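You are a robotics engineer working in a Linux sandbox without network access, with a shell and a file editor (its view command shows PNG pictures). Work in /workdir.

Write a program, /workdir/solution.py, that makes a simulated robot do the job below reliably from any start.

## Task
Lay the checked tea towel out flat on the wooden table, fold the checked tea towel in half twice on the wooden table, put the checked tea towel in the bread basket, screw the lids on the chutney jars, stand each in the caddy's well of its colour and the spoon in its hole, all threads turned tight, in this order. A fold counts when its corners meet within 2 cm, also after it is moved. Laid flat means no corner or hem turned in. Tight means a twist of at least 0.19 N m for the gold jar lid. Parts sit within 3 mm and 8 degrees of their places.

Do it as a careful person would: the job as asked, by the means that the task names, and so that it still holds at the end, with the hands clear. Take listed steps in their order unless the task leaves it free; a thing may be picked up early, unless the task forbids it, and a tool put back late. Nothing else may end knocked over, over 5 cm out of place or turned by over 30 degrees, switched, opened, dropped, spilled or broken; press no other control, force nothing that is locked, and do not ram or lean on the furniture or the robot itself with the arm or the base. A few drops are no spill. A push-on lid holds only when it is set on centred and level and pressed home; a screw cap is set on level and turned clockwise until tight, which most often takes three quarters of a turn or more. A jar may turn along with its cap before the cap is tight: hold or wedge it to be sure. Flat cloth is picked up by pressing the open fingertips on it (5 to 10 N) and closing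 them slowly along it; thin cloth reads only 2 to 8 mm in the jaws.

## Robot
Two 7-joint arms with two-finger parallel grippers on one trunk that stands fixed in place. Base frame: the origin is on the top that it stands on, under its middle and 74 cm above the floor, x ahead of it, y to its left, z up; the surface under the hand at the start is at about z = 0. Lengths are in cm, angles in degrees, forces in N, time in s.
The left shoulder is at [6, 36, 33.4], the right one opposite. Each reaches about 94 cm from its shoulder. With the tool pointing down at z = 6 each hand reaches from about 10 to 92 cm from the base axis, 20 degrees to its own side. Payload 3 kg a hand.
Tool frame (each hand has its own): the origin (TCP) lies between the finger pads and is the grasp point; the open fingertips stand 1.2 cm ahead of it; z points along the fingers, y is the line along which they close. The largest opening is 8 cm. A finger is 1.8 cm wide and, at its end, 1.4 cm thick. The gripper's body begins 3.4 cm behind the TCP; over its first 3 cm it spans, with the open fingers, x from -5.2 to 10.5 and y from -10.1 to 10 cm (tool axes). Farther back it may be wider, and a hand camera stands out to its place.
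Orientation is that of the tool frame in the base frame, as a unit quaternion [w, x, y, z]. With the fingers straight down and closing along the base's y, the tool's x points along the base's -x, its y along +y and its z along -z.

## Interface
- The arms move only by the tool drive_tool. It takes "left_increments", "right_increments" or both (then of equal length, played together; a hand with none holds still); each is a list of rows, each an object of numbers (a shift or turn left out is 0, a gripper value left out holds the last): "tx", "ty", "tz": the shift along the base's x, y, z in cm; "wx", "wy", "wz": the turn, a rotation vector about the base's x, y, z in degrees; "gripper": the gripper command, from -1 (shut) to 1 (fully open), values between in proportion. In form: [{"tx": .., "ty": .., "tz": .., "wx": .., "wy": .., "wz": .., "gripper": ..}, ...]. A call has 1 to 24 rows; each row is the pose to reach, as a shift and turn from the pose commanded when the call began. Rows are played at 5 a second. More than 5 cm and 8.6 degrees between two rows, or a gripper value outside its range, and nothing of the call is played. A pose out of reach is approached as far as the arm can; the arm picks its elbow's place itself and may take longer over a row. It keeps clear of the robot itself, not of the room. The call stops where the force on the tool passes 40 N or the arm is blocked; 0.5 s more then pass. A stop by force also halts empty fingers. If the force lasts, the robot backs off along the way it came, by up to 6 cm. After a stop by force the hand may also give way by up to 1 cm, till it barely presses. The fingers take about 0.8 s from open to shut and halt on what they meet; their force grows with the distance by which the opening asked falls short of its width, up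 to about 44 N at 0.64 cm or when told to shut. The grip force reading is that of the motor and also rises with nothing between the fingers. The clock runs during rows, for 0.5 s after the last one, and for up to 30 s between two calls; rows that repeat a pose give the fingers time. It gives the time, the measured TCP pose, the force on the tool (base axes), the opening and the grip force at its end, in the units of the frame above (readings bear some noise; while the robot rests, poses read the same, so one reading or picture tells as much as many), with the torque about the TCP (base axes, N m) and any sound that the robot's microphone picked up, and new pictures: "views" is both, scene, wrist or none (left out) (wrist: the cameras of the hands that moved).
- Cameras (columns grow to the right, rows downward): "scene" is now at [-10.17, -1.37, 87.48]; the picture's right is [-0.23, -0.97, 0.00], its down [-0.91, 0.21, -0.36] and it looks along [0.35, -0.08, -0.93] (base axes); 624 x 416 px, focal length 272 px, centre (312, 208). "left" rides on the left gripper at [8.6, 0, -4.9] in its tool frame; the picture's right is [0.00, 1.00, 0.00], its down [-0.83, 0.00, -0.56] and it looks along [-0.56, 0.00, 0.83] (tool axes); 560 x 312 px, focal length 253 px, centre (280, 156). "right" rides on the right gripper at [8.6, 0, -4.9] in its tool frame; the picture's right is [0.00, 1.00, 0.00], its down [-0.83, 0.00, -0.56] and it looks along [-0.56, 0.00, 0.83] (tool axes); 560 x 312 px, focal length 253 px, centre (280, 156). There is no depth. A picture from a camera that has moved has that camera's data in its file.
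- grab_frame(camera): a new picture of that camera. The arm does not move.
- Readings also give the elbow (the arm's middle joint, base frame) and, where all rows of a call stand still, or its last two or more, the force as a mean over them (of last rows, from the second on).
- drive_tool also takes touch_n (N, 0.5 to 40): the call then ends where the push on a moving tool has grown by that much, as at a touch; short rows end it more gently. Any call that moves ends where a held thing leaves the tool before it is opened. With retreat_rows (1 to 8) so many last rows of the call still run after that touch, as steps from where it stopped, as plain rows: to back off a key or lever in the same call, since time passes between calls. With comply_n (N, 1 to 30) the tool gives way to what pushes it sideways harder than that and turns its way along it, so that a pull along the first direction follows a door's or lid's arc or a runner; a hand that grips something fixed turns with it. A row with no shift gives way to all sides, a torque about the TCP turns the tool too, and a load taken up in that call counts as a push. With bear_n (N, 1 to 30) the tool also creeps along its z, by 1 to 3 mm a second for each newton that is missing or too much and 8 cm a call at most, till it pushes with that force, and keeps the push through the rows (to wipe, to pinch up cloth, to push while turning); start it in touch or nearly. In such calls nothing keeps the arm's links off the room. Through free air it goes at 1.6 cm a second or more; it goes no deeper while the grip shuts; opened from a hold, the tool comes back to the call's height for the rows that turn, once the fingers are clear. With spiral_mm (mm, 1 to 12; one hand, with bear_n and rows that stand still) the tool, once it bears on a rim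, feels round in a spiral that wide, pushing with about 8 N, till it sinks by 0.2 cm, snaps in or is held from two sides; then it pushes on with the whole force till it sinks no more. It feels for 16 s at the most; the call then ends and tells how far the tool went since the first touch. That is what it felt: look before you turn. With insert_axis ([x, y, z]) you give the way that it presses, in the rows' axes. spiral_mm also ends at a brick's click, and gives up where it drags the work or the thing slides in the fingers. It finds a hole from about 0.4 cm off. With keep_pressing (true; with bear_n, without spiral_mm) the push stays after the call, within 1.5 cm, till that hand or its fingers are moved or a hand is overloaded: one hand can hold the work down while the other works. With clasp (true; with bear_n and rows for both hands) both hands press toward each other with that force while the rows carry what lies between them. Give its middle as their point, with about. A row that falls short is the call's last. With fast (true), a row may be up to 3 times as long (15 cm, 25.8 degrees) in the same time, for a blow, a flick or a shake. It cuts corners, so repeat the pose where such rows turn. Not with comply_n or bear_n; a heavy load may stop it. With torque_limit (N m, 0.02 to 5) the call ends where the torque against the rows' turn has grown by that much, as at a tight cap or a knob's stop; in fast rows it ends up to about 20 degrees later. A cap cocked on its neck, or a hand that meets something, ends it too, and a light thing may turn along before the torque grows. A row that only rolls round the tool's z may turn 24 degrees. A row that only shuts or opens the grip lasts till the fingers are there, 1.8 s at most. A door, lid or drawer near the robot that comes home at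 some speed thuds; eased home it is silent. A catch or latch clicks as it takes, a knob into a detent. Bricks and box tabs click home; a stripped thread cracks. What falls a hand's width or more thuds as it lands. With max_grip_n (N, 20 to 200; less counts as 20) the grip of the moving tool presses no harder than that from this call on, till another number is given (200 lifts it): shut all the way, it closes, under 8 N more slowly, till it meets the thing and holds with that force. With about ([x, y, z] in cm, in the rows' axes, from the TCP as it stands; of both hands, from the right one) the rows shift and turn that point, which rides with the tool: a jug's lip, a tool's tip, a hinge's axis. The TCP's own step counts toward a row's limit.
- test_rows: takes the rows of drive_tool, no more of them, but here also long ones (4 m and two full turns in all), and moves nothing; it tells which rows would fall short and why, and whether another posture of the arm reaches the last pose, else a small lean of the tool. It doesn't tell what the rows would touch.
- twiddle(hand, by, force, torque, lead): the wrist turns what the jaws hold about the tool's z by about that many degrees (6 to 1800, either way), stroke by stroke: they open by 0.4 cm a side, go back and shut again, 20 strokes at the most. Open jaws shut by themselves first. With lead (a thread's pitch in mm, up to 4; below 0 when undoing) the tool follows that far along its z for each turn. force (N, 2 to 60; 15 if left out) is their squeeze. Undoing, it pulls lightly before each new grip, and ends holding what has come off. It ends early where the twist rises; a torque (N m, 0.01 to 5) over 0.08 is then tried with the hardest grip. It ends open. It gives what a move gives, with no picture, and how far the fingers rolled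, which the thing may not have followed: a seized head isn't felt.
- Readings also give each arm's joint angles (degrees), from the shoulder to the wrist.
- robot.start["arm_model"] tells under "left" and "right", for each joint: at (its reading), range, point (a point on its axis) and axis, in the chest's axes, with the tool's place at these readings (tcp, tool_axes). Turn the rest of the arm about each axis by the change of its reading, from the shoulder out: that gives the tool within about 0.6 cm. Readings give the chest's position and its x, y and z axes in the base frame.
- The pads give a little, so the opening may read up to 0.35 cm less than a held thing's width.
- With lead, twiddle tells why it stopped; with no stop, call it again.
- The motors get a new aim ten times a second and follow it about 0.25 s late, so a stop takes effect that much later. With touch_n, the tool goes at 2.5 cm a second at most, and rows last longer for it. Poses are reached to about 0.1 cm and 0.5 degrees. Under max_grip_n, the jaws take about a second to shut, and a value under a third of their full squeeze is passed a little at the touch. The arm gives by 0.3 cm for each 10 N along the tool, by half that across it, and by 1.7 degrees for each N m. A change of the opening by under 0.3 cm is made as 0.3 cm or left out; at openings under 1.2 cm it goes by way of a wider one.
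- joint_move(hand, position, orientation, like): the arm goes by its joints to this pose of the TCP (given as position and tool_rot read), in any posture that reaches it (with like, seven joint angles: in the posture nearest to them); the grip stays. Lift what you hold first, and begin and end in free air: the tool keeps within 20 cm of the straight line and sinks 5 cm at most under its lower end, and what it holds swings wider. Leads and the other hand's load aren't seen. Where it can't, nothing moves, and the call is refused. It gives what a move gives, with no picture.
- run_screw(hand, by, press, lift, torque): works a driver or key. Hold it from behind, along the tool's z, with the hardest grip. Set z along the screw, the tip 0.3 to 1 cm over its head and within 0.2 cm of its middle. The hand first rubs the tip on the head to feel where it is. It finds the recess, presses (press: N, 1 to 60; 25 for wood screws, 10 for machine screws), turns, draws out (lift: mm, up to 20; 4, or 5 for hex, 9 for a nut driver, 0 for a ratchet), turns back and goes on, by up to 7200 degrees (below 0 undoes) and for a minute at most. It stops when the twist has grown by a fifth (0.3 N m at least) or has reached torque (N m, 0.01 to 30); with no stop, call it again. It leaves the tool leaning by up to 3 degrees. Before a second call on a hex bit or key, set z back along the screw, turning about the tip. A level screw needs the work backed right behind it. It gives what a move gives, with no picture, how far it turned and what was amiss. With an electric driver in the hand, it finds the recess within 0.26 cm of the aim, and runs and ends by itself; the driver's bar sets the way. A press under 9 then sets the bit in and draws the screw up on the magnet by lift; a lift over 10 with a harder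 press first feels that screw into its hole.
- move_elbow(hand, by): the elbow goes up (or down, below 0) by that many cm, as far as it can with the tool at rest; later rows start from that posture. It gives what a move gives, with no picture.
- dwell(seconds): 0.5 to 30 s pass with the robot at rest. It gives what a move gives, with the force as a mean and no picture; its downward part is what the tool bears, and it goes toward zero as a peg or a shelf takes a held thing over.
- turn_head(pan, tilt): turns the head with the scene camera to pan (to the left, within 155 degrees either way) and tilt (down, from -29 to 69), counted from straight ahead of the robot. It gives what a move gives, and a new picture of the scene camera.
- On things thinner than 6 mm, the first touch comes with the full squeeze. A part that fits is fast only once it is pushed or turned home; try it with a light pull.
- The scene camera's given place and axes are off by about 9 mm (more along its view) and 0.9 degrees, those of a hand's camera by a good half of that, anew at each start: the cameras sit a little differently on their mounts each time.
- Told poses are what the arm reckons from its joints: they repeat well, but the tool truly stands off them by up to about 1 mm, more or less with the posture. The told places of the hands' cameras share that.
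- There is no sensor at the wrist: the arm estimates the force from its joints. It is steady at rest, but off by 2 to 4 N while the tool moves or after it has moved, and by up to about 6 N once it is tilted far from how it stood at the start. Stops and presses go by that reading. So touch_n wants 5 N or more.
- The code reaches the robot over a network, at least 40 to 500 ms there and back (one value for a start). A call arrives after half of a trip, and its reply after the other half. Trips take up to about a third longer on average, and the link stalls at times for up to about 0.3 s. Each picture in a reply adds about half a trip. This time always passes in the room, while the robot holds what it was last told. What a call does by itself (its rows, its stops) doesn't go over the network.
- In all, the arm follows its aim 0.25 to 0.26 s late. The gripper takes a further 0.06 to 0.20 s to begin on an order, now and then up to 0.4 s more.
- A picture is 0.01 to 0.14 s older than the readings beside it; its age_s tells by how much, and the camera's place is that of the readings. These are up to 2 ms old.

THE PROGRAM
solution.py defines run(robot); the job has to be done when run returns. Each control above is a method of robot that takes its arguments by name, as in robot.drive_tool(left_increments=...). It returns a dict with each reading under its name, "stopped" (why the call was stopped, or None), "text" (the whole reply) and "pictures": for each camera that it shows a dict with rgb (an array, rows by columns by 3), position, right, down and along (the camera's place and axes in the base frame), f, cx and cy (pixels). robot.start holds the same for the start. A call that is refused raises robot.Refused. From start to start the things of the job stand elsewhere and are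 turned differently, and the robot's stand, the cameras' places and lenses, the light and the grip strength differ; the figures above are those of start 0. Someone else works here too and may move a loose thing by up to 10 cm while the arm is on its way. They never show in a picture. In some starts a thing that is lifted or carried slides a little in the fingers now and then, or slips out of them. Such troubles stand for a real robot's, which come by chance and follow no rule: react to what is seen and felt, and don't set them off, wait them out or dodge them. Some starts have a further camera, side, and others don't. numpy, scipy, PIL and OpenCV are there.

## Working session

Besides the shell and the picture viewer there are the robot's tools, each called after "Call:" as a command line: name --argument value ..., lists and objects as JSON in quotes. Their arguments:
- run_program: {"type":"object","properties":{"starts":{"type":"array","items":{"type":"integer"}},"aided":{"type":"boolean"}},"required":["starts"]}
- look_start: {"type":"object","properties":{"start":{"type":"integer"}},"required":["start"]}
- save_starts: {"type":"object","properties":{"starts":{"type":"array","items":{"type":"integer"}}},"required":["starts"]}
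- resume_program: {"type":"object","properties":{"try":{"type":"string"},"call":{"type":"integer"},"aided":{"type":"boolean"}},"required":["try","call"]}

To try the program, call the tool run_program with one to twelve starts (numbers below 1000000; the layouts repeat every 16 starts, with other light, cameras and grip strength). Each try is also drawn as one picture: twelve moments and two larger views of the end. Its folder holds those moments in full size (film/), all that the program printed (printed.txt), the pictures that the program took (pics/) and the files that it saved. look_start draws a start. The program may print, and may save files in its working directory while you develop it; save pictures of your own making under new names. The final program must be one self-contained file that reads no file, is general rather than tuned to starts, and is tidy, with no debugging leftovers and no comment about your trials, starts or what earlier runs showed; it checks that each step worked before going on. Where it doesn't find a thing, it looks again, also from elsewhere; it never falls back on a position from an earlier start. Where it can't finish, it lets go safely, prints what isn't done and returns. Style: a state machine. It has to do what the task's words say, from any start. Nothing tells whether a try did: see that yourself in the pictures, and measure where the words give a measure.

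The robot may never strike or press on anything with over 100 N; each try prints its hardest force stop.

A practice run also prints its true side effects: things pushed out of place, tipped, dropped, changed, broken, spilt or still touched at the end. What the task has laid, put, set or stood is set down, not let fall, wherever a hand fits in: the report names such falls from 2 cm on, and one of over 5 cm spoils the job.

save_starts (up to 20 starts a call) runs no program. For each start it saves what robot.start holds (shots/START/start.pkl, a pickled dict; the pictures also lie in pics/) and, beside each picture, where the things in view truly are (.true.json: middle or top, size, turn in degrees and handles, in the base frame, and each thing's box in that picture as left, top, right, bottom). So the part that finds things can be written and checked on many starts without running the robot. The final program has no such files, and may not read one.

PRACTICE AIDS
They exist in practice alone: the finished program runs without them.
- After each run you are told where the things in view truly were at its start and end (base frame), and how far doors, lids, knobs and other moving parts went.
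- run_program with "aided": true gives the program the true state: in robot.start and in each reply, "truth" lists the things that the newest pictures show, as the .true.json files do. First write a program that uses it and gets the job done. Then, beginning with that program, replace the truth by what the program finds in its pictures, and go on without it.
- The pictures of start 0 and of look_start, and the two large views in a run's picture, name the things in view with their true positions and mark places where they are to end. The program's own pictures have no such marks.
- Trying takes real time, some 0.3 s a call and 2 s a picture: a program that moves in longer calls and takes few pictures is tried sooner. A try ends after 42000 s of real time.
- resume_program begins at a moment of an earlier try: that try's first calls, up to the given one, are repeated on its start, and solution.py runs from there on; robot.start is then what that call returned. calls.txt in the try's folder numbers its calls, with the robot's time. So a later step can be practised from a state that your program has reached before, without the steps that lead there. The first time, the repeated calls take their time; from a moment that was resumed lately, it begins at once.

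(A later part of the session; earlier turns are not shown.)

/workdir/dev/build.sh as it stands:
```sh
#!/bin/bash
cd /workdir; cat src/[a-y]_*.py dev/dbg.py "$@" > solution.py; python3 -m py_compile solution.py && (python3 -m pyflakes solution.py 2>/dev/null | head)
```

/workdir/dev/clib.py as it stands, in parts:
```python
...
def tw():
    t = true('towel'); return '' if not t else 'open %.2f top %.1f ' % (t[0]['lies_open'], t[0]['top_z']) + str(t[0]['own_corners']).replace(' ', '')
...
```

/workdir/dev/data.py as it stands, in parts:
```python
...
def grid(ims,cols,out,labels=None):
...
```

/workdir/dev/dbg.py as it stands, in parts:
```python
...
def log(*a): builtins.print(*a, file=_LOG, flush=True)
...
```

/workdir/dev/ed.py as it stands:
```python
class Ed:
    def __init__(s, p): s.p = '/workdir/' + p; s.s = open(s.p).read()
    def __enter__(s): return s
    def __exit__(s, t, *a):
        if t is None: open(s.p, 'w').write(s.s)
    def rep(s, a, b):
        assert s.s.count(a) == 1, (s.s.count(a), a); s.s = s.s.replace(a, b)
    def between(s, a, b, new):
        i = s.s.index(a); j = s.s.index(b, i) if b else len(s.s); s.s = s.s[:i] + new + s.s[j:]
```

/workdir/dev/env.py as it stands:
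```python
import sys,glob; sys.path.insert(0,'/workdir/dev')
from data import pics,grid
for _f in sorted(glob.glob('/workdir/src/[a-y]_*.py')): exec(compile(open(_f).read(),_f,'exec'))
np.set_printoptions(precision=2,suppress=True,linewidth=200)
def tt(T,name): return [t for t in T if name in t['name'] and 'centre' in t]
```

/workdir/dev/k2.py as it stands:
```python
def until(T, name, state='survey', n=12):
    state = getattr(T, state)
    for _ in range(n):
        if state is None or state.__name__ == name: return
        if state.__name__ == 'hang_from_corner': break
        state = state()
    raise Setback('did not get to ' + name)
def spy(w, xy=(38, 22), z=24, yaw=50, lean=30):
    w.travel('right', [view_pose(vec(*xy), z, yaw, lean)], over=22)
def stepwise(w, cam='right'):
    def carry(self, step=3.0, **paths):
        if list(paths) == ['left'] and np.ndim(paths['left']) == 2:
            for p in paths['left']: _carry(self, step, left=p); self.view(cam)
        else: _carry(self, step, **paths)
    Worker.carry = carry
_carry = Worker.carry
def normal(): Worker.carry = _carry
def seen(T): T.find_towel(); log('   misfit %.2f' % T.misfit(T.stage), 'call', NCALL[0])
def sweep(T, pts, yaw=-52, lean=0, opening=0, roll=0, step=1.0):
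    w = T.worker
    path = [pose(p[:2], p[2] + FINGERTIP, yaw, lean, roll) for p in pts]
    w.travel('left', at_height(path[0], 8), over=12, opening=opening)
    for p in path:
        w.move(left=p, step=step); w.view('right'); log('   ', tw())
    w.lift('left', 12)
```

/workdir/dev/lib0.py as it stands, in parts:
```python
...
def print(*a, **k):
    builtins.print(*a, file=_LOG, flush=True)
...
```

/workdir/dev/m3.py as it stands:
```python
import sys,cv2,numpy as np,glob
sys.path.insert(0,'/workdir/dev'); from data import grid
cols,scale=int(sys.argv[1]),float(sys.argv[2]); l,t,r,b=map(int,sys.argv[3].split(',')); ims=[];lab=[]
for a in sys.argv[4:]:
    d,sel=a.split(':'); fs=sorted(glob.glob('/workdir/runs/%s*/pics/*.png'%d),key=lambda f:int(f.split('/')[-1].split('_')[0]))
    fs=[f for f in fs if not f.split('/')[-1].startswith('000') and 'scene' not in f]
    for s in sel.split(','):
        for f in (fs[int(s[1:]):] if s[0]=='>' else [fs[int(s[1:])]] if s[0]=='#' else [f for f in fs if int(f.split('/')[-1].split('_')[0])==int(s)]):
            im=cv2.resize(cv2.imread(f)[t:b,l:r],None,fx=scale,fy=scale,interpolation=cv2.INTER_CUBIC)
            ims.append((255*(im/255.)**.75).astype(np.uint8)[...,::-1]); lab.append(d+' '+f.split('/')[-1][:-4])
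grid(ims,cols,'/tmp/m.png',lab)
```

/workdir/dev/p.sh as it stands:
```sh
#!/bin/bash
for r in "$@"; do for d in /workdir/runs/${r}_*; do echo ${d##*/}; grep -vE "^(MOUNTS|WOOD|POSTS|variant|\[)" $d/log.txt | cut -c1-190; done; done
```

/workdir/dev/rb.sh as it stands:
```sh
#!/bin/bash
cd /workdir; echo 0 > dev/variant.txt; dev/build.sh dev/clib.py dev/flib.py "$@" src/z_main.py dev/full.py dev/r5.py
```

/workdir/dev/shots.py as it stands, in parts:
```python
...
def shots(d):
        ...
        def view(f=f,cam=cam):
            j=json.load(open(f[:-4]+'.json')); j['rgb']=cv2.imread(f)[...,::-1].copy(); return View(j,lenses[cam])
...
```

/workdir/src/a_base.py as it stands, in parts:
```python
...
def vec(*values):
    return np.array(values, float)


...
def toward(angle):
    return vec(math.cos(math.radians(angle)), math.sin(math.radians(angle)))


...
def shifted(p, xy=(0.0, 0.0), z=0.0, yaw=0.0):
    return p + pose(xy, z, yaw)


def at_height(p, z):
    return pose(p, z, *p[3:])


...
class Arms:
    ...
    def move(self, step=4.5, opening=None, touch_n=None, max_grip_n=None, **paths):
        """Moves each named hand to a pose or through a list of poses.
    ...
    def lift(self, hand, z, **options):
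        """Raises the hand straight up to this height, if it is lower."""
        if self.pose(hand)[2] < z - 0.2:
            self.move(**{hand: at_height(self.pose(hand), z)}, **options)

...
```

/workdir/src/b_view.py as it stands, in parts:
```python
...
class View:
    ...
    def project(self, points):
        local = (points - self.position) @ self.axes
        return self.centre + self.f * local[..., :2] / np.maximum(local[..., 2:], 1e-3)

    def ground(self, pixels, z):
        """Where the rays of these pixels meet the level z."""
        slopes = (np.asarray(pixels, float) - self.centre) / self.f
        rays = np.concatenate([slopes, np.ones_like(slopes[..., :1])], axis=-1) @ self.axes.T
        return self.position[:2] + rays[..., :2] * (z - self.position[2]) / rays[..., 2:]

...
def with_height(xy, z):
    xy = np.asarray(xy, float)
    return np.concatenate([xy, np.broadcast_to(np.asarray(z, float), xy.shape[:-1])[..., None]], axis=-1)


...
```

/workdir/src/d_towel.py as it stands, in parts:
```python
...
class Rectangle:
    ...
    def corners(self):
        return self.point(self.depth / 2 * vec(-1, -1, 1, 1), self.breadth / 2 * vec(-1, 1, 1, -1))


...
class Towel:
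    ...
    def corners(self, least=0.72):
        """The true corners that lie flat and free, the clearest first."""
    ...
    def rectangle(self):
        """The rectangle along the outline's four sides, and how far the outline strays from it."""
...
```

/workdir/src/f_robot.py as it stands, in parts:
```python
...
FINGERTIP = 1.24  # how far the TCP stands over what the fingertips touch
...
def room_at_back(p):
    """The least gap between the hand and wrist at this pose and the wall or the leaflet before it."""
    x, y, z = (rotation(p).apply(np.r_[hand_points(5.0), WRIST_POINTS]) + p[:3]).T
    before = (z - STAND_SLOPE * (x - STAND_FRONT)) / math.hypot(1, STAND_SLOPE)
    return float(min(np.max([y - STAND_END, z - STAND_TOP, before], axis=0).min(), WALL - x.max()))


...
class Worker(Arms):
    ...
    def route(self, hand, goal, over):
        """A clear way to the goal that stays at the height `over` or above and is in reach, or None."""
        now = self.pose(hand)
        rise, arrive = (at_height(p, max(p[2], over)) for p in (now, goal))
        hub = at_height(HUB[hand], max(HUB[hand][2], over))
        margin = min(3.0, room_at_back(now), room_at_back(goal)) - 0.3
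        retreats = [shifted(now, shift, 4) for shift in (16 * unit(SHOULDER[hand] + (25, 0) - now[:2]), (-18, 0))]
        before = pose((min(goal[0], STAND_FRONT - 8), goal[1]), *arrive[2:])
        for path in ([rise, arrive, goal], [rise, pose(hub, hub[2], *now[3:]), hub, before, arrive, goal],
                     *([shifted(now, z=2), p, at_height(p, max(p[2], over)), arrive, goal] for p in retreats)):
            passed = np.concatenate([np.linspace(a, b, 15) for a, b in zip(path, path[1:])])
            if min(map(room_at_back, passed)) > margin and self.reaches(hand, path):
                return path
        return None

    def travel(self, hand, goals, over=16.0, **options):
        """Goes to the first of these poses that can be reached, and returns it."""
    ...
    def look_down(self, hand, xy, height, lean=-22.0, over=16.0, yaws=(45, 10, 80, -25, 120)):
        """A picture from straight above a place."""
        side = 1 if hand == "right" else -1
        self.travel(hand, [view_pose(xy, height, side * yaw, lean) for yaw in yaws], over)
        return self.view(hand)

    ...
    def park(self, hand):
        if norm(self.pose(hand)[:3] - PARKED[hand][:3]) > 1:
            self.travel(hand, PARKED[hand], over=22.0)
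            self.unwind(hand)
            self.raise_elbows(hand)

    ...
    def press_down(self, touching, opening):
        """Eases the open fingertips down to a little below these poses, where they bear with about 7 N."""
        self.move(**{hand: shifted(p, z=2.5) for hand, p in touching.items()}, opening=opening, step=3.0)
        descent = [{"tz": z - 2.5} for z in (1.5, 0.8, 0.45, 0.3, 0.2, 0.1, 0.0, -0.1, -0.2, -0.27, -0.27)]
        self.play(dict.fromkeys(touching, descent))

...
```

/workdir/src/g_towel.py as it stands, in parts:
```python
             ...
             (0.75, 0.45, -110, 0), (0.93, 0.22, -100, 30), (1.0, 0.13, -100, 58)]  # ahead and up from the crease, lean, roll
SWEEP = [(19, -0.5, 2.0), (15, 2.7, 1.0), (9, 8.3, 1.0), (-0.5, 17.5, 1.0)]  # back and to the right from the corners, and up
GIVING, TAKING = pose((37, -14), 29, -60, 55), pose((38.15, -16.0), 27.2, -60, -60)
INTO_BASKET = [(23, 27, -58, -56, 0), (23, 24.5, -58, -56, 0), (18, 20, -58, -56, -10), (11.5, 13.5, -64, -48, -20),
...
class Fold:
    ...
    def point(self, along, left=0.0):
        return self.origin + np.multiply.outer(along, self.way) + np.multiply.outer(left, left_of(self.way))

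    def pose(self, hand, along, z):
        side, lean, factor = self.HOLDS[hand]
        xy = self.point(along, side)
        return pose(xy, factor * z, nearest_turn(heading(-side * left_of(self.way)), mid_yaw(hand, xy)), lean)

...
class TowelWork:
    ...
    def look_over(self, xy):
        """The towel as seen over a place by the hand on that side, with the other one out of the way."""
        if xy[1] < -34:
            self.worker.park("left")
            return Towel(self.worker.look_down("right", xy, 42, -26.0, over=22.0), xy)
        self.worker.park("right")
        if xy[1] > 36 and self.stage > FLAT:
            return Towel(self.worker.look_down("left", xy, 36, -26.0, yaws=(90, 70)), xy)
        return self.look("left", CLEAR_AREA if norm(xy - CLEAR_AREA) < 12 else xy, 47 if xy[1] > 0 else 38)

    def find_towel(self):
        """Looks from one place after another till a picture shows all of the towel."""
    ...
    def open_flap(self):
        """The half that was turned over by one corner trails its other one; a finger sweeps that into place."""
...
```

```bash
cd /workdir; sed -n '/^fold_once/,/^hang_from/p' runs/176_start48/log.txt | cut -c1-200 | head -40; sed -n '/^hang_from/,/^hang_from/p' runs/176_start50/log.txt | cut -c1-200 | head -24; python3 dev/shots.py 6 0.18 24,2,78,58 '176_start48:survey[6-9]|survey10:' '176_start50:spread_from_edge1:0'  '176_start50:survey2:'
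```

```text
fold_once  269.4 call 167
   press l F6.6 dz-0.03 r0.14 r F4.3 dz-0.02 r0.00
   scoop l [47.09 47.67] w0.22 r [48.2  11.69] w0.22
   far_edge [63.45 29.67] [-0.36  0.65] 2.0
   low flap 4.57 0:(-4.9,-19.7|1.7) 1:(-0.4,-19.3|0.7) 2:(0.4,19.6|0.1) 3:(-4.8,18.9|2.3) 
   wiped 0:(-1.3,-19.0|2.2) 1:(-0.3,-19.2|0.8) 2:(0.2,19.9|0.1) 3:(0.1,19.3|1.5) 
   pressed 0:(0.0,-19.5|1.1) 1:(-0.1,-19.4|0.6) 2:(0.2,20.0|0.1) 3:(0.3,19.4|1.3) 
survey  333.6 call 202
   look l True [55.29 30.31] 15.9x40.2 y1.2 s0.50 e0.92 (48.1,9.9|0.89) (64.1,10.5|0.89) (62.8,50.4|0.87) (47.4,50.6|0.87) 
         open 0.50 top 1.4 [[63.8,10.8,1.1],[63.7,10.9,0.6],[62.6,50.3,0.1],[62.7,49.7,1.3]] 
turn_strip  336.8 call 205
survey  349.0 call 210
   look o True [51.64 38.69] 40.0x16.1 y1.7 s1.22 e0.92 (31.3,45.9|0.89) (71.6,47.0|0.89) (71.8,31.1|0.86) 
         open 0.51 top 1.4 [[71.2,46.8,1.1],[71.1,46.7,0.6],[31.6,45.6,0.1],[32.1,45.6,1.4]] 
bring_back  355.4 call 214
survey  365.3 call 219
   look o True [46.97 44.6 ] 38.4x16.4 y4.2 s1.64 e0.50 (26.3,49.6|0.89) (66.0,37.1|0.86) (66.2,53.2|0.81) 
         open 0.49 top 2.3 [[65.8,53.0,0.9],[65.6,52.9,0.1],[26.5,49.2,0.1],[27.0,49.4,1.4]] 
bring_back  368.7 call 222
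survey  376.2 call 227
   look o True [46.84 42.61] 38.9x16.1 y-0.6 s2.29 e0.79 (26.9,50.3|0.90) (66.4,50.3|0.89) (66.1,34.3|0.87) (27.5,34.4|0.70) 
         open 0.49 top 1.8 [[66.1,50.0,1.1],[65.9,50.0,0.6],[27.2,49.9,0.1],[27.8,49.9,1.4]] 
hang_from_corner  378.4 call 230
hang_from_corner  67.0 call 63
   press l F6.2 dz0.05 r0.14
   pinch l [  34.12  -22.53 -147.56] w0.20
stretch_diagonal  98.8 call 74
   look r False [46.99 24.07] 18.1x21.1 y-38.7 s2.69 e0.40 (45.7,10.1|0.89) 
         open 0.43 top 14.4 [[52.7,20.9,0.1],[45.6,10.2,0.5],[47.0,35.1,0.2],[54.5,53.8,14.4]] 
   press r F8.0 dz0.08 r-0.00
   pinch r [45.71 14.01 90.03] w0.23
   taut 44.9 [ 0.5 -0.8 -1.3]
spread_from_edge  140.1 call 91
   look l False [49.33 28.53] 19.8x37.7 y-3.5 s8.29 e0.13 (61.4,20.7|0.87) (63.1,32.2|0.87) 
         open 0.52 top 3.1 [[61.6,20.6,0.1],[40.0,4.1,2.8],[63.0,32.1,0.1],[38.5,50.5,0.1]] 
   press l F4.4 dz-0.06 r-0.21
   pinch l [ 61.03  31.94 -42.3 ] w0.23
   taut 32.0 [ 0.2 -2.1 -0.6]
survey  176.4 call 109
   look l True [56.02 29.44] 24.7x35.0 y2.8 s7.30 e0.23 (42.8,46.7|0.87) (68.6,48.9|0.67) (58.3,46.9|0.63) 
         open 0.67 top 4.4 [[47.1,7.6,0.1],[65.9,14.3,0.1],[68.5,48.7,0.4],[42.8,46.5,0.2]] 
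hang_from_corner  187.0 call 116
hang_from_corner  295.2 call 160
   press l F4.2 dz-0.01 r-0.03
   pinch l [  55.77   18.93 -195.13] w0.23
stretch_diagonal  330.4 call 172
   look r False [49.34 25.12] 22.9x17.2 y-38.5 s4.64 e0.61  
```

View /tmp/m.png

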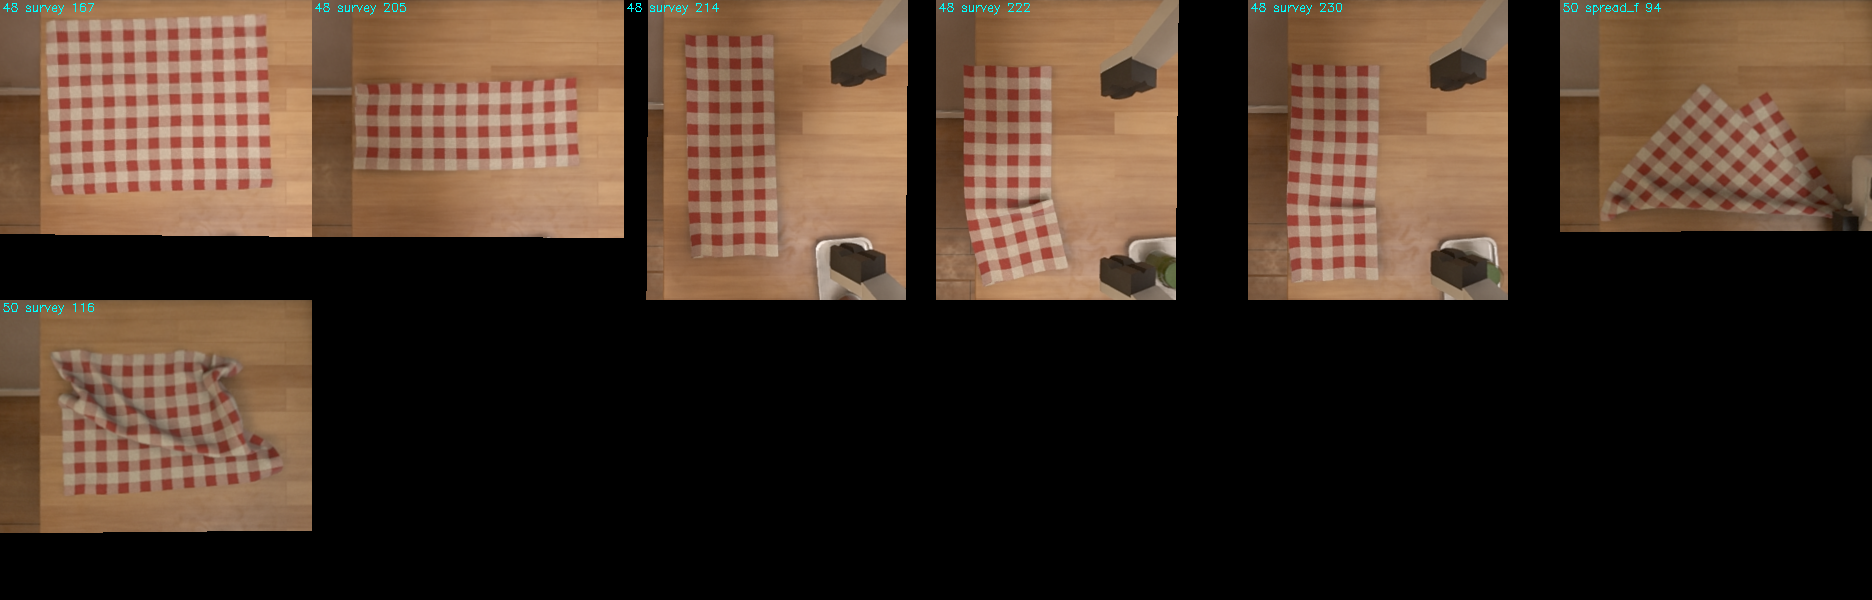

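```bash
cd /workdir; cat >> dev/k2.py <<'E'
def sweep2(T, pts, lean=0, turn=38, watch=True, step=1.0):
    """pts: (way along the sweep from its start, tip height)"""
    w = T.worker; towel = T.find_towel(); box = T.box = towel.rectangle()[0]; far = box.corners()[2]
    path = [pose(far - 19 * box.ahead + 0.5 * box.left + s * toward(box.yaw - 42.5), FINGERTIP + up, box.yaw + turn, lean) for s, up in pts]
    w.travel('left', at_height(path[0], 8), over=12, opening=0)
    if watch:
        spy(w, (40, 27), 11, 50, 35)
        for p in path: w.move(left=p, step=step); w.view('right')
        w.park('right')
    else: w.move(left=path, step=step)
    w.lift('left', 12); seen(T)
E
echo "176_start45 3 1 223 sweep2(T,[(s,1.0)for(s)in(0,6,8,10,12,14,16,18,21,24)])#EDGE" > dev/resume.txt; cat dev/r5.py; dev/rb.sh dev/k2.py
```

```text
def run(robot):
    hooks(); globals()['instrument'] = lambda *a: None
    w, J, T, spec = restore(robot)
    try: exec(' '.join(spec) or '_wt(T, T.survey, T.survey, 8)')
    except Setback as e: log("SETBACK", e)
    log('end call', NCALL[0])
```

Call:
resume_program --try "176_start45" --call 223 --aided true

```text
start 45: the program ran to its end; ended at 434 s after 43 calls; force stops 1, the hardest at 84 N; side effects: none; picture: runs/177_start45/film.png
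truly, at the start (base frame, cm): checked tea towel middle [22.6, -24.2, 1.8], its own corners [[19.6, -16.6, 0.1], [14.1, -22.2, 2.0], [29.0, -35.4, 0.3], [36.9, -20.6, 0.1]], 31% lying open; wooden table top [36.9, -26.2, 0.0], turned -90.0 degrees; bread basket top [20.9, -58.8, 0.5], turned -92.0 degrees; wooden caddy middle [21.2, 2.3, 1.2], turned -99.0 degrees; cilantro chutney jar middle [30.9, 23.8, 3.0], turned -78.0 degrees; tomato chutney jar middle [23.3, 22.2, 3.0], turned -78.0 degrees; chutney spoon middle [20.2, 18.2, 6.3], turned -78.0 degrees; gold jar lid middle [15.7, 20.6, 1.1], turned -78.0 degrees; gold jar lid middle [8.0, 18.9, 1.1], turned -78.0 degrees; leaflet middle [62.4, -24.8, 13.3], turned -96.0 degrees; bread basket middle [20.9, -58.8, 2.0], turned -92.0 degrees
truly, at the end (base frame, cm): checked tea towel middle [69.3, 38.7, 0.7], its own corners [[71.3, 50.3, 0.2], [71.5, 50.2, 0.1], [71.7, 50.7, 1.4], [71.7, 50.4, 0.2]], 24% lying open; wooden table top [36.9, -26.2, 0.0], turned -90.0 degrees; bread basket top [20.9, -58.8, 0.5], turned -92.0 degrees; wooden caddy middle [21.2, 2.3, 1.2], turned -99.0 degrees; cilantro chutney jar middle [30.9, 23.8, 3.0], turned -78.0 degrees; tomato chutney jar middle [23.3, 22.2, 3.0], turned -78.0 degrees; chutney spoon middle [20.2, 18.2, 6.3], turned -78.0 degrees; gold jar lid middle [15.7, 20.6, 1.1], turned -78.0 degrees; gold jar lid middle [8.0, 18.9, 1.1], turned -78.0 degrees; bread basket middle [20.9, -58.8, 2.0], turned -92.0 degrees; leaflet middle [62.4, -24.8, 13.3], turned -96.0 degrees
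```

```bash
cd /workdir; dev/p.sh 177; python3 dev/m3.py 4 1.2 80,20,480,230 '177:>1'
```

```text
177_start45
   look o True [56.23 45.27] 19.2x16.5 y-0.2 s4.78 e0.38 (66.0,37.2|0.88) (46.8,53.9|0.86) 
         open 0.26 top 3.4 [[65.8,52.8,-0.5],[65.9,52.6,-0.5],[66.7,52.9,1.2],[66.2,52.5,-0.4]] SPREAD 1.93
    noreach r [46. 35. 12. 50. 35. -0.] -> [ 38. -52.  30.  30.   0.   0.] [-92, -60, 147, 81, 50, 16, -17] row 1, 2 (row 1: the arm would meet the other arm; short by 9.5 cm and 0.0 degrees
    noreach r [46. 35. 12. 50. 35. -0.] -> [ 38. -52.  30.  30.   0.   0.] [-92, -60, 147, 81, 50, 16, -17] row 1, 2 (row 1: the arm would meet the other arm; short by 9.5 cm and 0.0 degrees
   look o False [70.   37.83] 17.5x15.8 y42.2 s2.50 e0.21  
         open 0.24 top 3.6 [[71.3,50.3,0.2],[71.5,50.2,0.1],[71.7,50.7,1.4],[71.7,50.4,0.2]] SPREAD 1.41
  STOP 433.9 stopped in row 6 (left hand): the force on the tool passed its limit at 84 N (the readings are from after the stop); the commanded pose is n
SETBACK stopped in row 6 (left hand): the force on the tool passed its limit at 84 N (the readings are from after the stop)
end call 266
```

View /tmp/m.png

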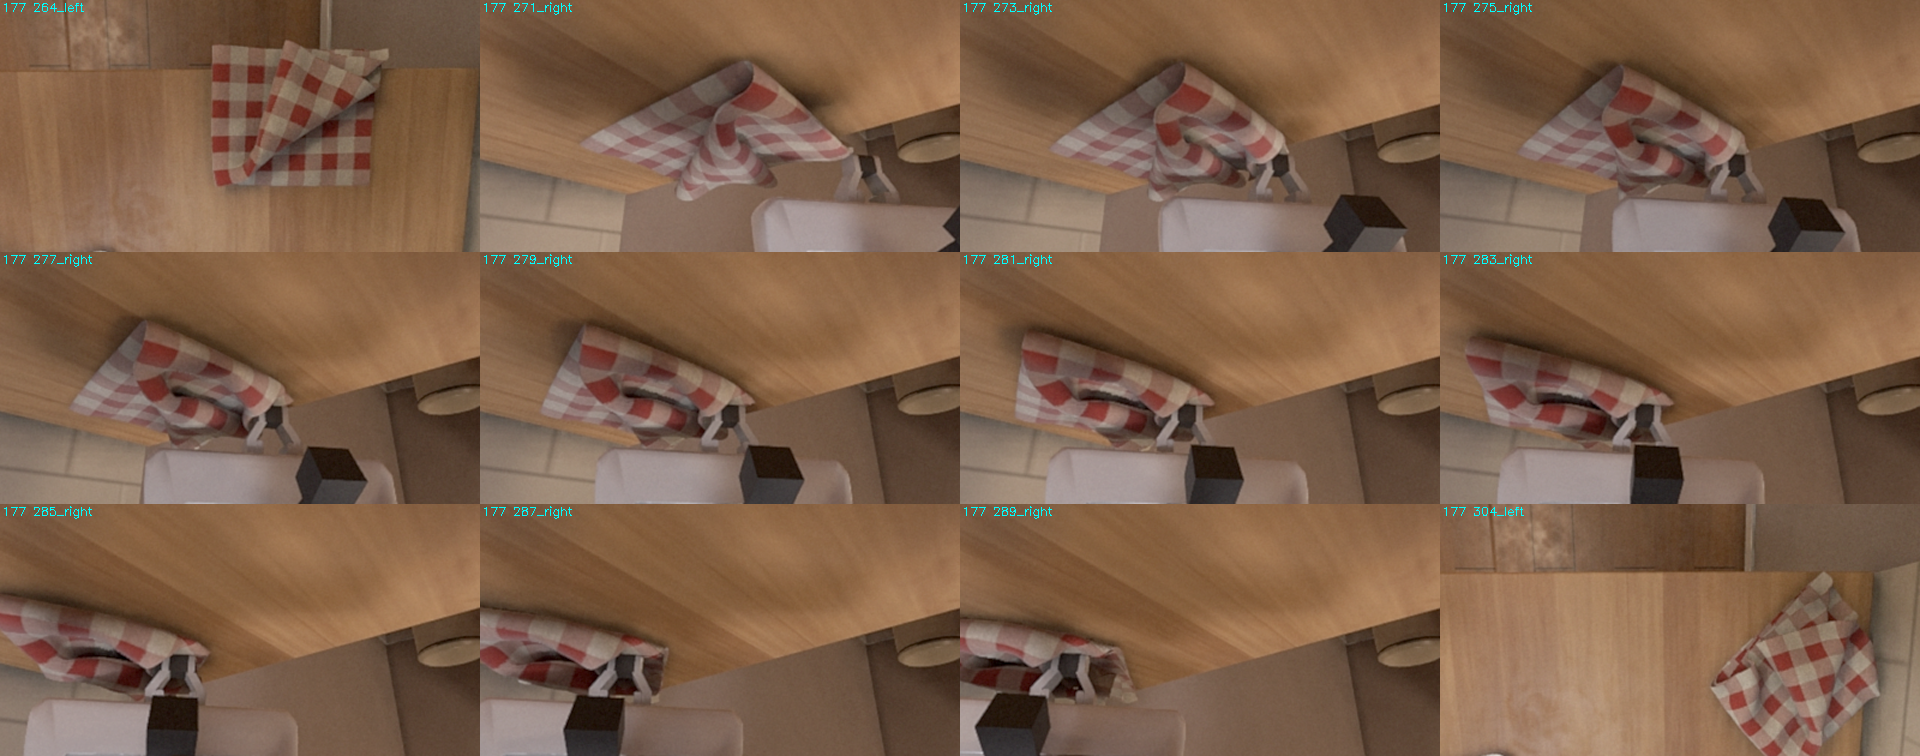

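```bash
cd /workdir; python3 - <<'E'
import sys; sys.path.insert(0,'dev')
from ed import Ed
with Ed('src/f_robot.py') as e:
    e.rep('margin = min(3.0, room_at_back(now), room_at_back(goal)) - 0.3', 'margin = min(3.0, room_at_back(now), max(0.5, room_at_back(goal))) - 0.3')
with Ed('src/g_towel.py') as e:
    e.rep('self.worker.look_down("left", xy, 36, -26.0, yaws=(90, 70))', 'self.worker.look_down("left", vec(min(xy[0], 64), xy[1]), 36, -26.0, yaws=(90, 70))')
E
cat >> dev/k2.py <<'E'
def presscrease(T, ins=0.7, sides=(2.0, -2.0)):
    w = T.worker; towel = T.find_towel(); box = T.box = towel.rectangle()[0]
    spy(w, (46, 22), 9, 80, 40); w.view('right')
    for side in sides:
        p = pose(box.point(ins - box.depth / 2, side), FINGERTIP + .45, box.yaw)
        w.travel('left', at_height(p, 6), over=6 if side != sides[0] else 12, opening=8); w.press_down({'left': p}, 8.0); w.view('right'); w.lift('left', 6); w.view('right'); log('   ', tw())
    w.move(right=shifted(w.pose('right'), (0, -15), 10))
E
echo "176_start45 3 1 223 presscrease(T);sweep2(T,[(s,1.0)for(s)in(4,7,9,11,13,15,18,24)])#EDGE" > dev/resume.txt; dev/rb.sh dev/k2.py
```

```text
(no output)
```

Call:
resume_program --try "176_start45" --call 223 --aided true

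```text
start 45: the program ran to its end; ended at 440 s after 48 calls; force stops 0; side effects: none; picture: runs/178_start45/film.png
truly, at the start (base frame, cm): checked tea towel middle [22.6, -24.2, 1.8], its own corners [[19.6, -16.6, 0.1], [14.1, -22.2, 2.0], [29.0, -35.4, 0.3], [36.9, -20.6, 0.1]], 31% lying open; wooden table top [36.9, -26.2, 0.0], turned -90.0 degrees; bread basket top [20.9, -58.8, 0.5], turned -92.0 degrees; wooden caddy middle [21.2, 2.3, 1.2], turned -99.0 degrees; cilantro chutney jar middle [30.9, 23.8, 3.0], turned -78.0 degrees; tomato chutney jar middle [23.3, 22.2, 3.0], turned -78.0 degrees; chutney spoon middle [20.2, 18.2, 6.3], turned -78.0 degrees; gold jar lid middle [15.7, 20.6, 1.1], turned -78.0 degrees; gold jar lid middle [8.0, 18.9, 1.1], turned -78.0 degrees; leaflet middle [62.4, -24.8, 13.3], turned -96.0 degrees; bread basket middle [20.9, -58.8, 2.0], turned -92.0 degrees
truly, at the end (base frame, cm): checked tea towel middle [56.0, 46.5, 0.6], its own corners [[65.8, 52.8, -0.5], [65.9, 52.6, -0.6], [66.5, 53.1, 1.1], [66.2, 52.5, -0.5]], 26% lying open; wooden table top [36.9, -26.2, 0.0], turned -90.0 degrees; wooden caddy middle [21.2, 2.3, 1.2], turned -99.0 degrees; cilantro chutney jar middle [30.9, 23.8, 3.0], turned -78.0 degrees; tomato chutney jar middle [23.3, 22.2, 3.0], turned -78.0 degrees; chutney spoon middle [20.2, 18.2, 6.3], turned -78.0 degrees; gold jar lid middle [15.7, 20.6, 1.1], turned -78.0 degrees; gold jar lid middle [8.0, 18.9, 1.1], turned -78.0 degrees; bread basket middle [20.9, -58.8, 2.0], turned -92.0 degrees; leaflet middle [62.4, -24.8, 13.3], turned -96.0 degrees; long post middle [53.4, 28.0, -28.0], turned -90.0 degrees; narrow dish middle [19.5, 21.4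, 1.3], turned -78.0 degrees
```

```bash
cd /workdir; dev/p.sh 178; python3 dev/m3.py 4 1.15 80,20,480,230 '178:>1'; python3 -c "
import cv2; m=cv2.imread('/tmp/m.png'); h,w=242,460
for r in range(m.shape[0]//h):
  for c in range(4): m[r*h:(r+1)*h,c*w:(c+1)*w]=m[r*h:(r+1)*h,c*w:(c+1)*w][::-1,::-1].copy()
cv2.imwrite('/tmp/m.png',m)"
```

```text
178_start45
   look o True [56.22 45.27] 19.2x16.5 y-0.0 s4.90 e0.37 (46.8,53.7|0.89) (65.9,37.1|0.88) 
         open 0.26 top 3.4 [[65.8,52.8,-0.5],[65.9,52.6,-0.5],[66.7,52.9,1.2],[66.2,52.5,-0.4]] SPREAD 1.93
    noreach r [ 38. -52.  30.  30.  -0.  -0.] -> [48. 32. 11. 80. 40.  0.] [-41, -33, 14, 155, 9, 58, -64] row 3 (row 3: the arm would meet the other arm; short by 2.2 cm and 2.0 degrees; an
    noreach r [ 38. -52.  30.  30.  -0.  -0.] -> [48. 32. 11. 80. 40.  0.] [-41, -33, 14, 155, 9, 58, -64] row 4, 5, 6 (row 4: the arm would meet the other arm; short by 6.0 cm and 8.0 degre
   press l F11.7 dz0.19 r0.12
    open 0.26 top 3.4 [[65.8,52.8,-0.5],[65.9,52.6,-0.6],[66.7,52.9,1.2],[66.2,52.5,-0.4]]
   press l F10.3 dz0.11 r0.34
    open 0.26 top 3.4 [[65.8,52.8,-0.5],[65.9,52.6,-0.6],[66.5,53.1,1.1],[66.2,52.5,-0.5]]
   look o True [56.15 45.22] 19.4x16.3 y-0.9 s4.99 e0.29 (65.9,37.1|0.90) (46.6,53.6|0.88) (46.5,37.1|0.70) 
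         open 0.26 top 3.4 [[65.8,52.8,-0.5],[65.9,52.6,-0.6],[66.5,53.1,1.1],[66.2,52.5,-0.5]] SPREAD 1.87
    noreach r [ 38. -52.  30.  30.  -0.  -0.] -> [46. 35. 12. 50. 35.  0.] [-26, -32, 0, 155, 0, 57, -56] row 2 (row 2: the arm would meet the other arm; short by 0.3 cm and 0.0 degrees; ano
    noreach r [ 38. -52.  30.  30.  -0.  -0.] -> [46. 35. 12. 50. 35.  0.] [-26, -32, 0, 155, 0, 57, -56] row 6 (row 6: the arm would meet the other arm; short by 0.8 cm and 0.0 degrees; ano
    noreach r [ 38. -52.  30.  30.  -0.  -0.] -> [46. 35. 12. 50. 35.  0.] [-26, -32, 0, 155, 0, 57, -56] row 2 (row 2: the arm would meet the other arm; short by 1.1 cm and 0.0 degrees; ano
    noreach r [ 38. -52.  30.  30.  -0.  -0.] -> [46. 35. 12. 50. 35.  0.] [-26, -32, 0, 155, 0, 57, -56] row 6 (row 6: the arm would meet the other arm; short by 1.5 cm and 0.0 degrees; ano
SETBACK the right hand cannot reach [46.3, 34.5, 11.9, 50.0, 35.0, 0.0]
end call 271
```

View /tmp/m.png

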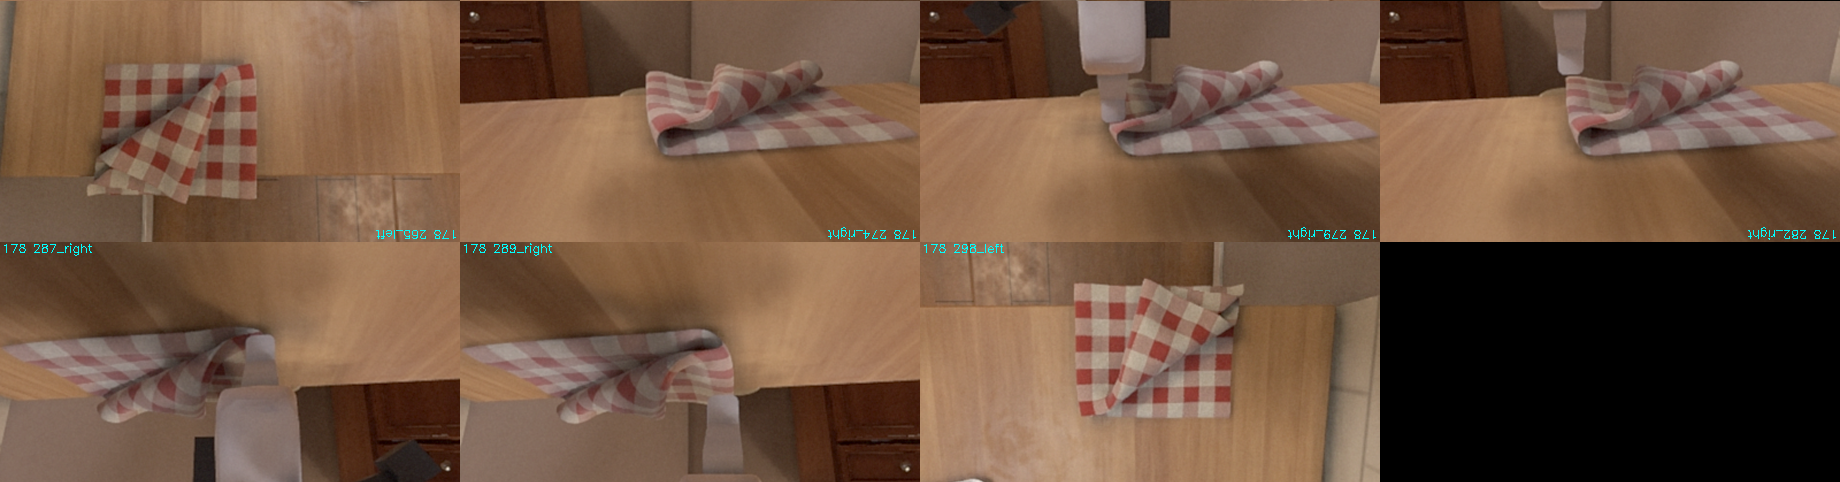

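```bash
cd /workdir; python3 - <<'E'
import cv2,numpy as np
a=cv2.imread('runs/178_start45/pics/274_right.png')[80:190,70:330][::-1,::-1]; b=cv2.imread('runs/177_start45/pics/271_right.png')[60:200,150:410][::-1,::-1]; c=cv2.imread('runs/178_start45/pics/265_left.png')[40:190,240:420]
f=lambda i,s:(255*(cv2.resize(i,None,fx=s,fy=s,interpolation=cv2.INTER_CUBIC)/255.)**.75).astype(np.uint8)
M=np.zeros((1000,1760,3),np.uint8); M[:440,:1040]=f(a,4); M[440:,:1040]=f(b,4); M[:600,1040:]=f(c,4); cv2.imwrite('/tmp/m.png',M)
E
```

```text
(no output)
```

View /tmp/m.png

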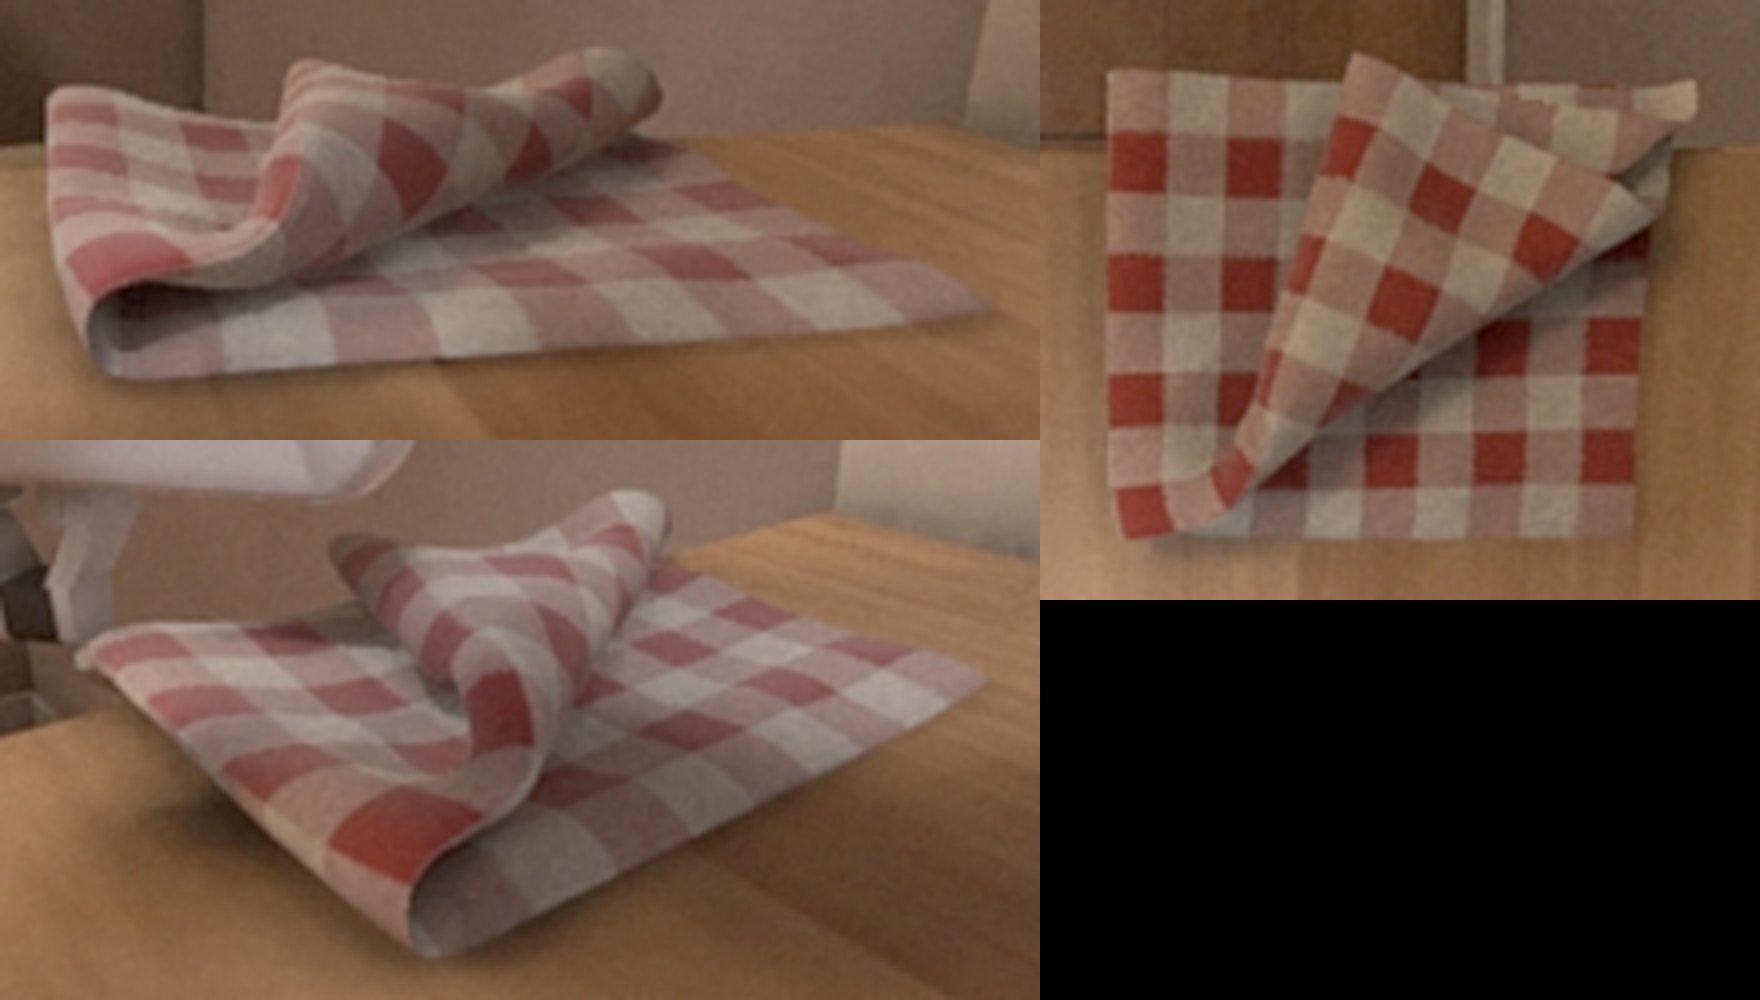

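```bash
cd /workdir; python3 - <<'E'
import sys; sys.path.insert(0,'dev')
from shots import *
S=shots('runs/178_start45'); S7=shots('runs/177_start45')
top=[s for s in S if s[3]=='left'][-2][4](); side=[s for s in S if s[3]=='right'][0][4](); side2=[s for s in S7 if s[3]=='right'][0][4]()
P=[(318.75,53.75),(314,69),(310,83.75),(305,98),(300.75,112.5),(297,127),(293.75,140),(270,57),(285,58),(300,59)]
ims=[]
for v,(t,b,l,r) in ((side,(80,190,170,330)),(side2,(90,200,230,410))):
    im=(255*(cv2.resize(v.rgb,None,fx=5,fy=5,interpolation=cv2.INTER_CUBIC).clip(0,255)/255)**.75).astype(np.uint8)
    for p in P:
        for z,c in ((1,(0,0,255)),(2,(0,255,0)),(3,(255,255,0))):
            q=(v.project(with_height(top.ground(p,z),z))+.5)*5; cv2.circle(im,tuple(map(int,q)),3,c,-1)
    ims.append(im[5*t:5*b,5*l:5*r][::-1,::-1])
print([top.ground(p,2).round(1).tolist() for p in P]); grid(ims,2,'/tmp/m.png')
E
```

```text
[[55.2, 53.7], [54.6, 51.8], [54.1, 49.8], [53.5, 48.0], [52.9, 46.1], [52.4, 44.1], [52.0, 42.3], [48.8, 53.3], [50.8, 53.2], [52.7, 53.0]]
```

View /tmp/m.png

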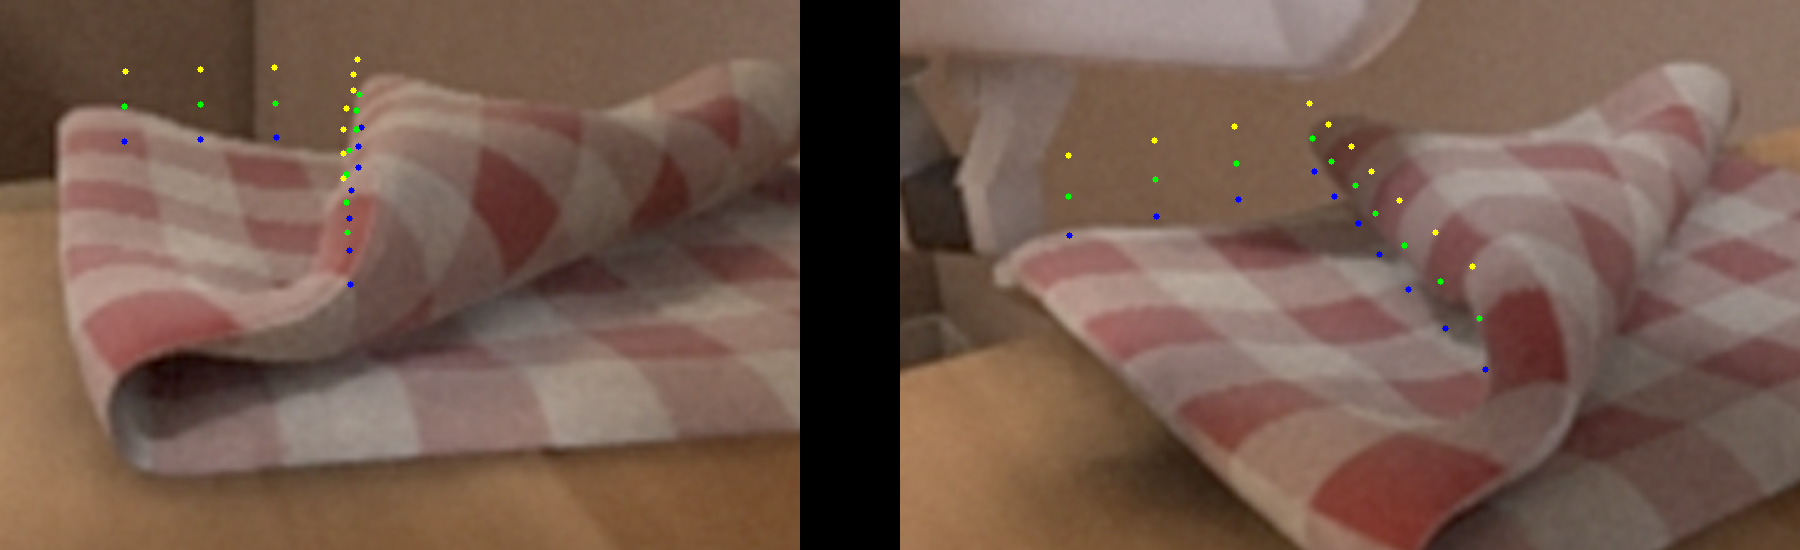

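```bash
cd /workdir; python3 - <<'E'
import sys; sys.path.insert(0,'dev')
from ed import Ed
with Ed('src/g_towel.py') as e:
    e.rep('''SWEEP = [(19, -0.5, 2.0), (15, 2.7, 1.0), (9, 8.3, 1.0), (-0.5, 17.5, 1.0)]  # back and to the right from the corners, and up
''', '''SWEEP = [(4.9, 2.8, 1.05), (10.5, 8.3, 1.1), (20, 17.5, 1.2)]  # from the crease, from the open side, and up
''')
    e.rep('''            far = box.corners()[2]
            path = [pose(far - back * box.ahead - right * box.left, FINGERTIP + up, box.yaw + 38) for back, right, up in SWEEP]
''', '''            path = [pose(box.corners()[1] + ahead * box.ahead - right * box.left, FINGERTIP + up, box.yaw - 20)
                    for ahead, right, up in SWEEP]
''')
E
cat > dev/resume.txt <<'E'
176_start45 3 1 223 T.open_flap()#EDGE
176_start49 3 1 222 T.open_flap()#EDGE
E
dev/rb.sh dev/k2.py
```

```text
(no output)
```

Call:
resume_program --try "176_start45" --call 223 --aided true

```text
start 45: the program ran to its end; ended at 404 s after 11 calls; force stops 0; side effects: none; picture: runs/179_start45/film.png
truly, at the start (base frame, cm): checked tea towel middle [22.6, -24.2, 1.8], its own corners [[19.6, -16.6, 0.1], [14.1, -22.2, 2.0], [29.0, -35.4, 0.3], [36.9, -20.6, 0.1]], 31% lying open; wooden table top [36.9, -26.2, 0.0], turned -90.0 degrees; bread basket top [20.9, -58.8, 0.5], turned -92.0 degrees; wooden caddy middle [21.2, 2.3, 1.2], turned -99.0 degrees; cilantro chutney jar middle [30.9, 23.8, 3.0], turned -78.0 degrees; tomato chutney jar middle [23.3, 22.2, 3.0], turned -78.0 degrees; chutney spoon middle [20.2, 18.2, 6.3], turned -78.0 degrees; gold jar lid middle [15.7, 20.6, 1.1], turned -78.0 degrees; gold jar lid middle [8.0, 18.9, 1.1], turned -78.0 degrees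; leaflet middle [62.4, -24.8, 13.3], turned -96.0 degrees; bread basket middle [20.9, -58.8, 2.0], turned -92.0 degrees
truly, at the end (base frame, cm): checked tea towel middle [57.1, 45.3, 0.4], its own corners [[66.0, 52.8, -0.4], [66.1, 52.6, -0.5], [67.2, 52.7, 1.0], [66.5, 52.6, -0.4]], 25% lying open; wooden table top [36.9, -26.2, 0.0], turned -90.0 degrees; wooden caddy middle [21.2, 2.3, 1.2], turned -99.0 degrees; cilantro chutney jar middle [30.9, 23.8, 3.0], turned -78.0 degrees; tomato chutney jar middle [23.3, 22.2, 3.0], turned -78.0 degrees; chutney spoon middle [20.2, 18.2, 6.3], turned -78.0 degrees; gold jar lid middle [15.7, 20.6, 1.1], turned -78.0 degrees; gold jar lid middle [8.0, 18.9, 1.1], turned -78.0 degrees; bread basket middle [20.9, -58.8, 2.0], turned -92.0 degrees; leaflet middle [62.4, -24.8, 13.3], turned -96.0 degrees
```

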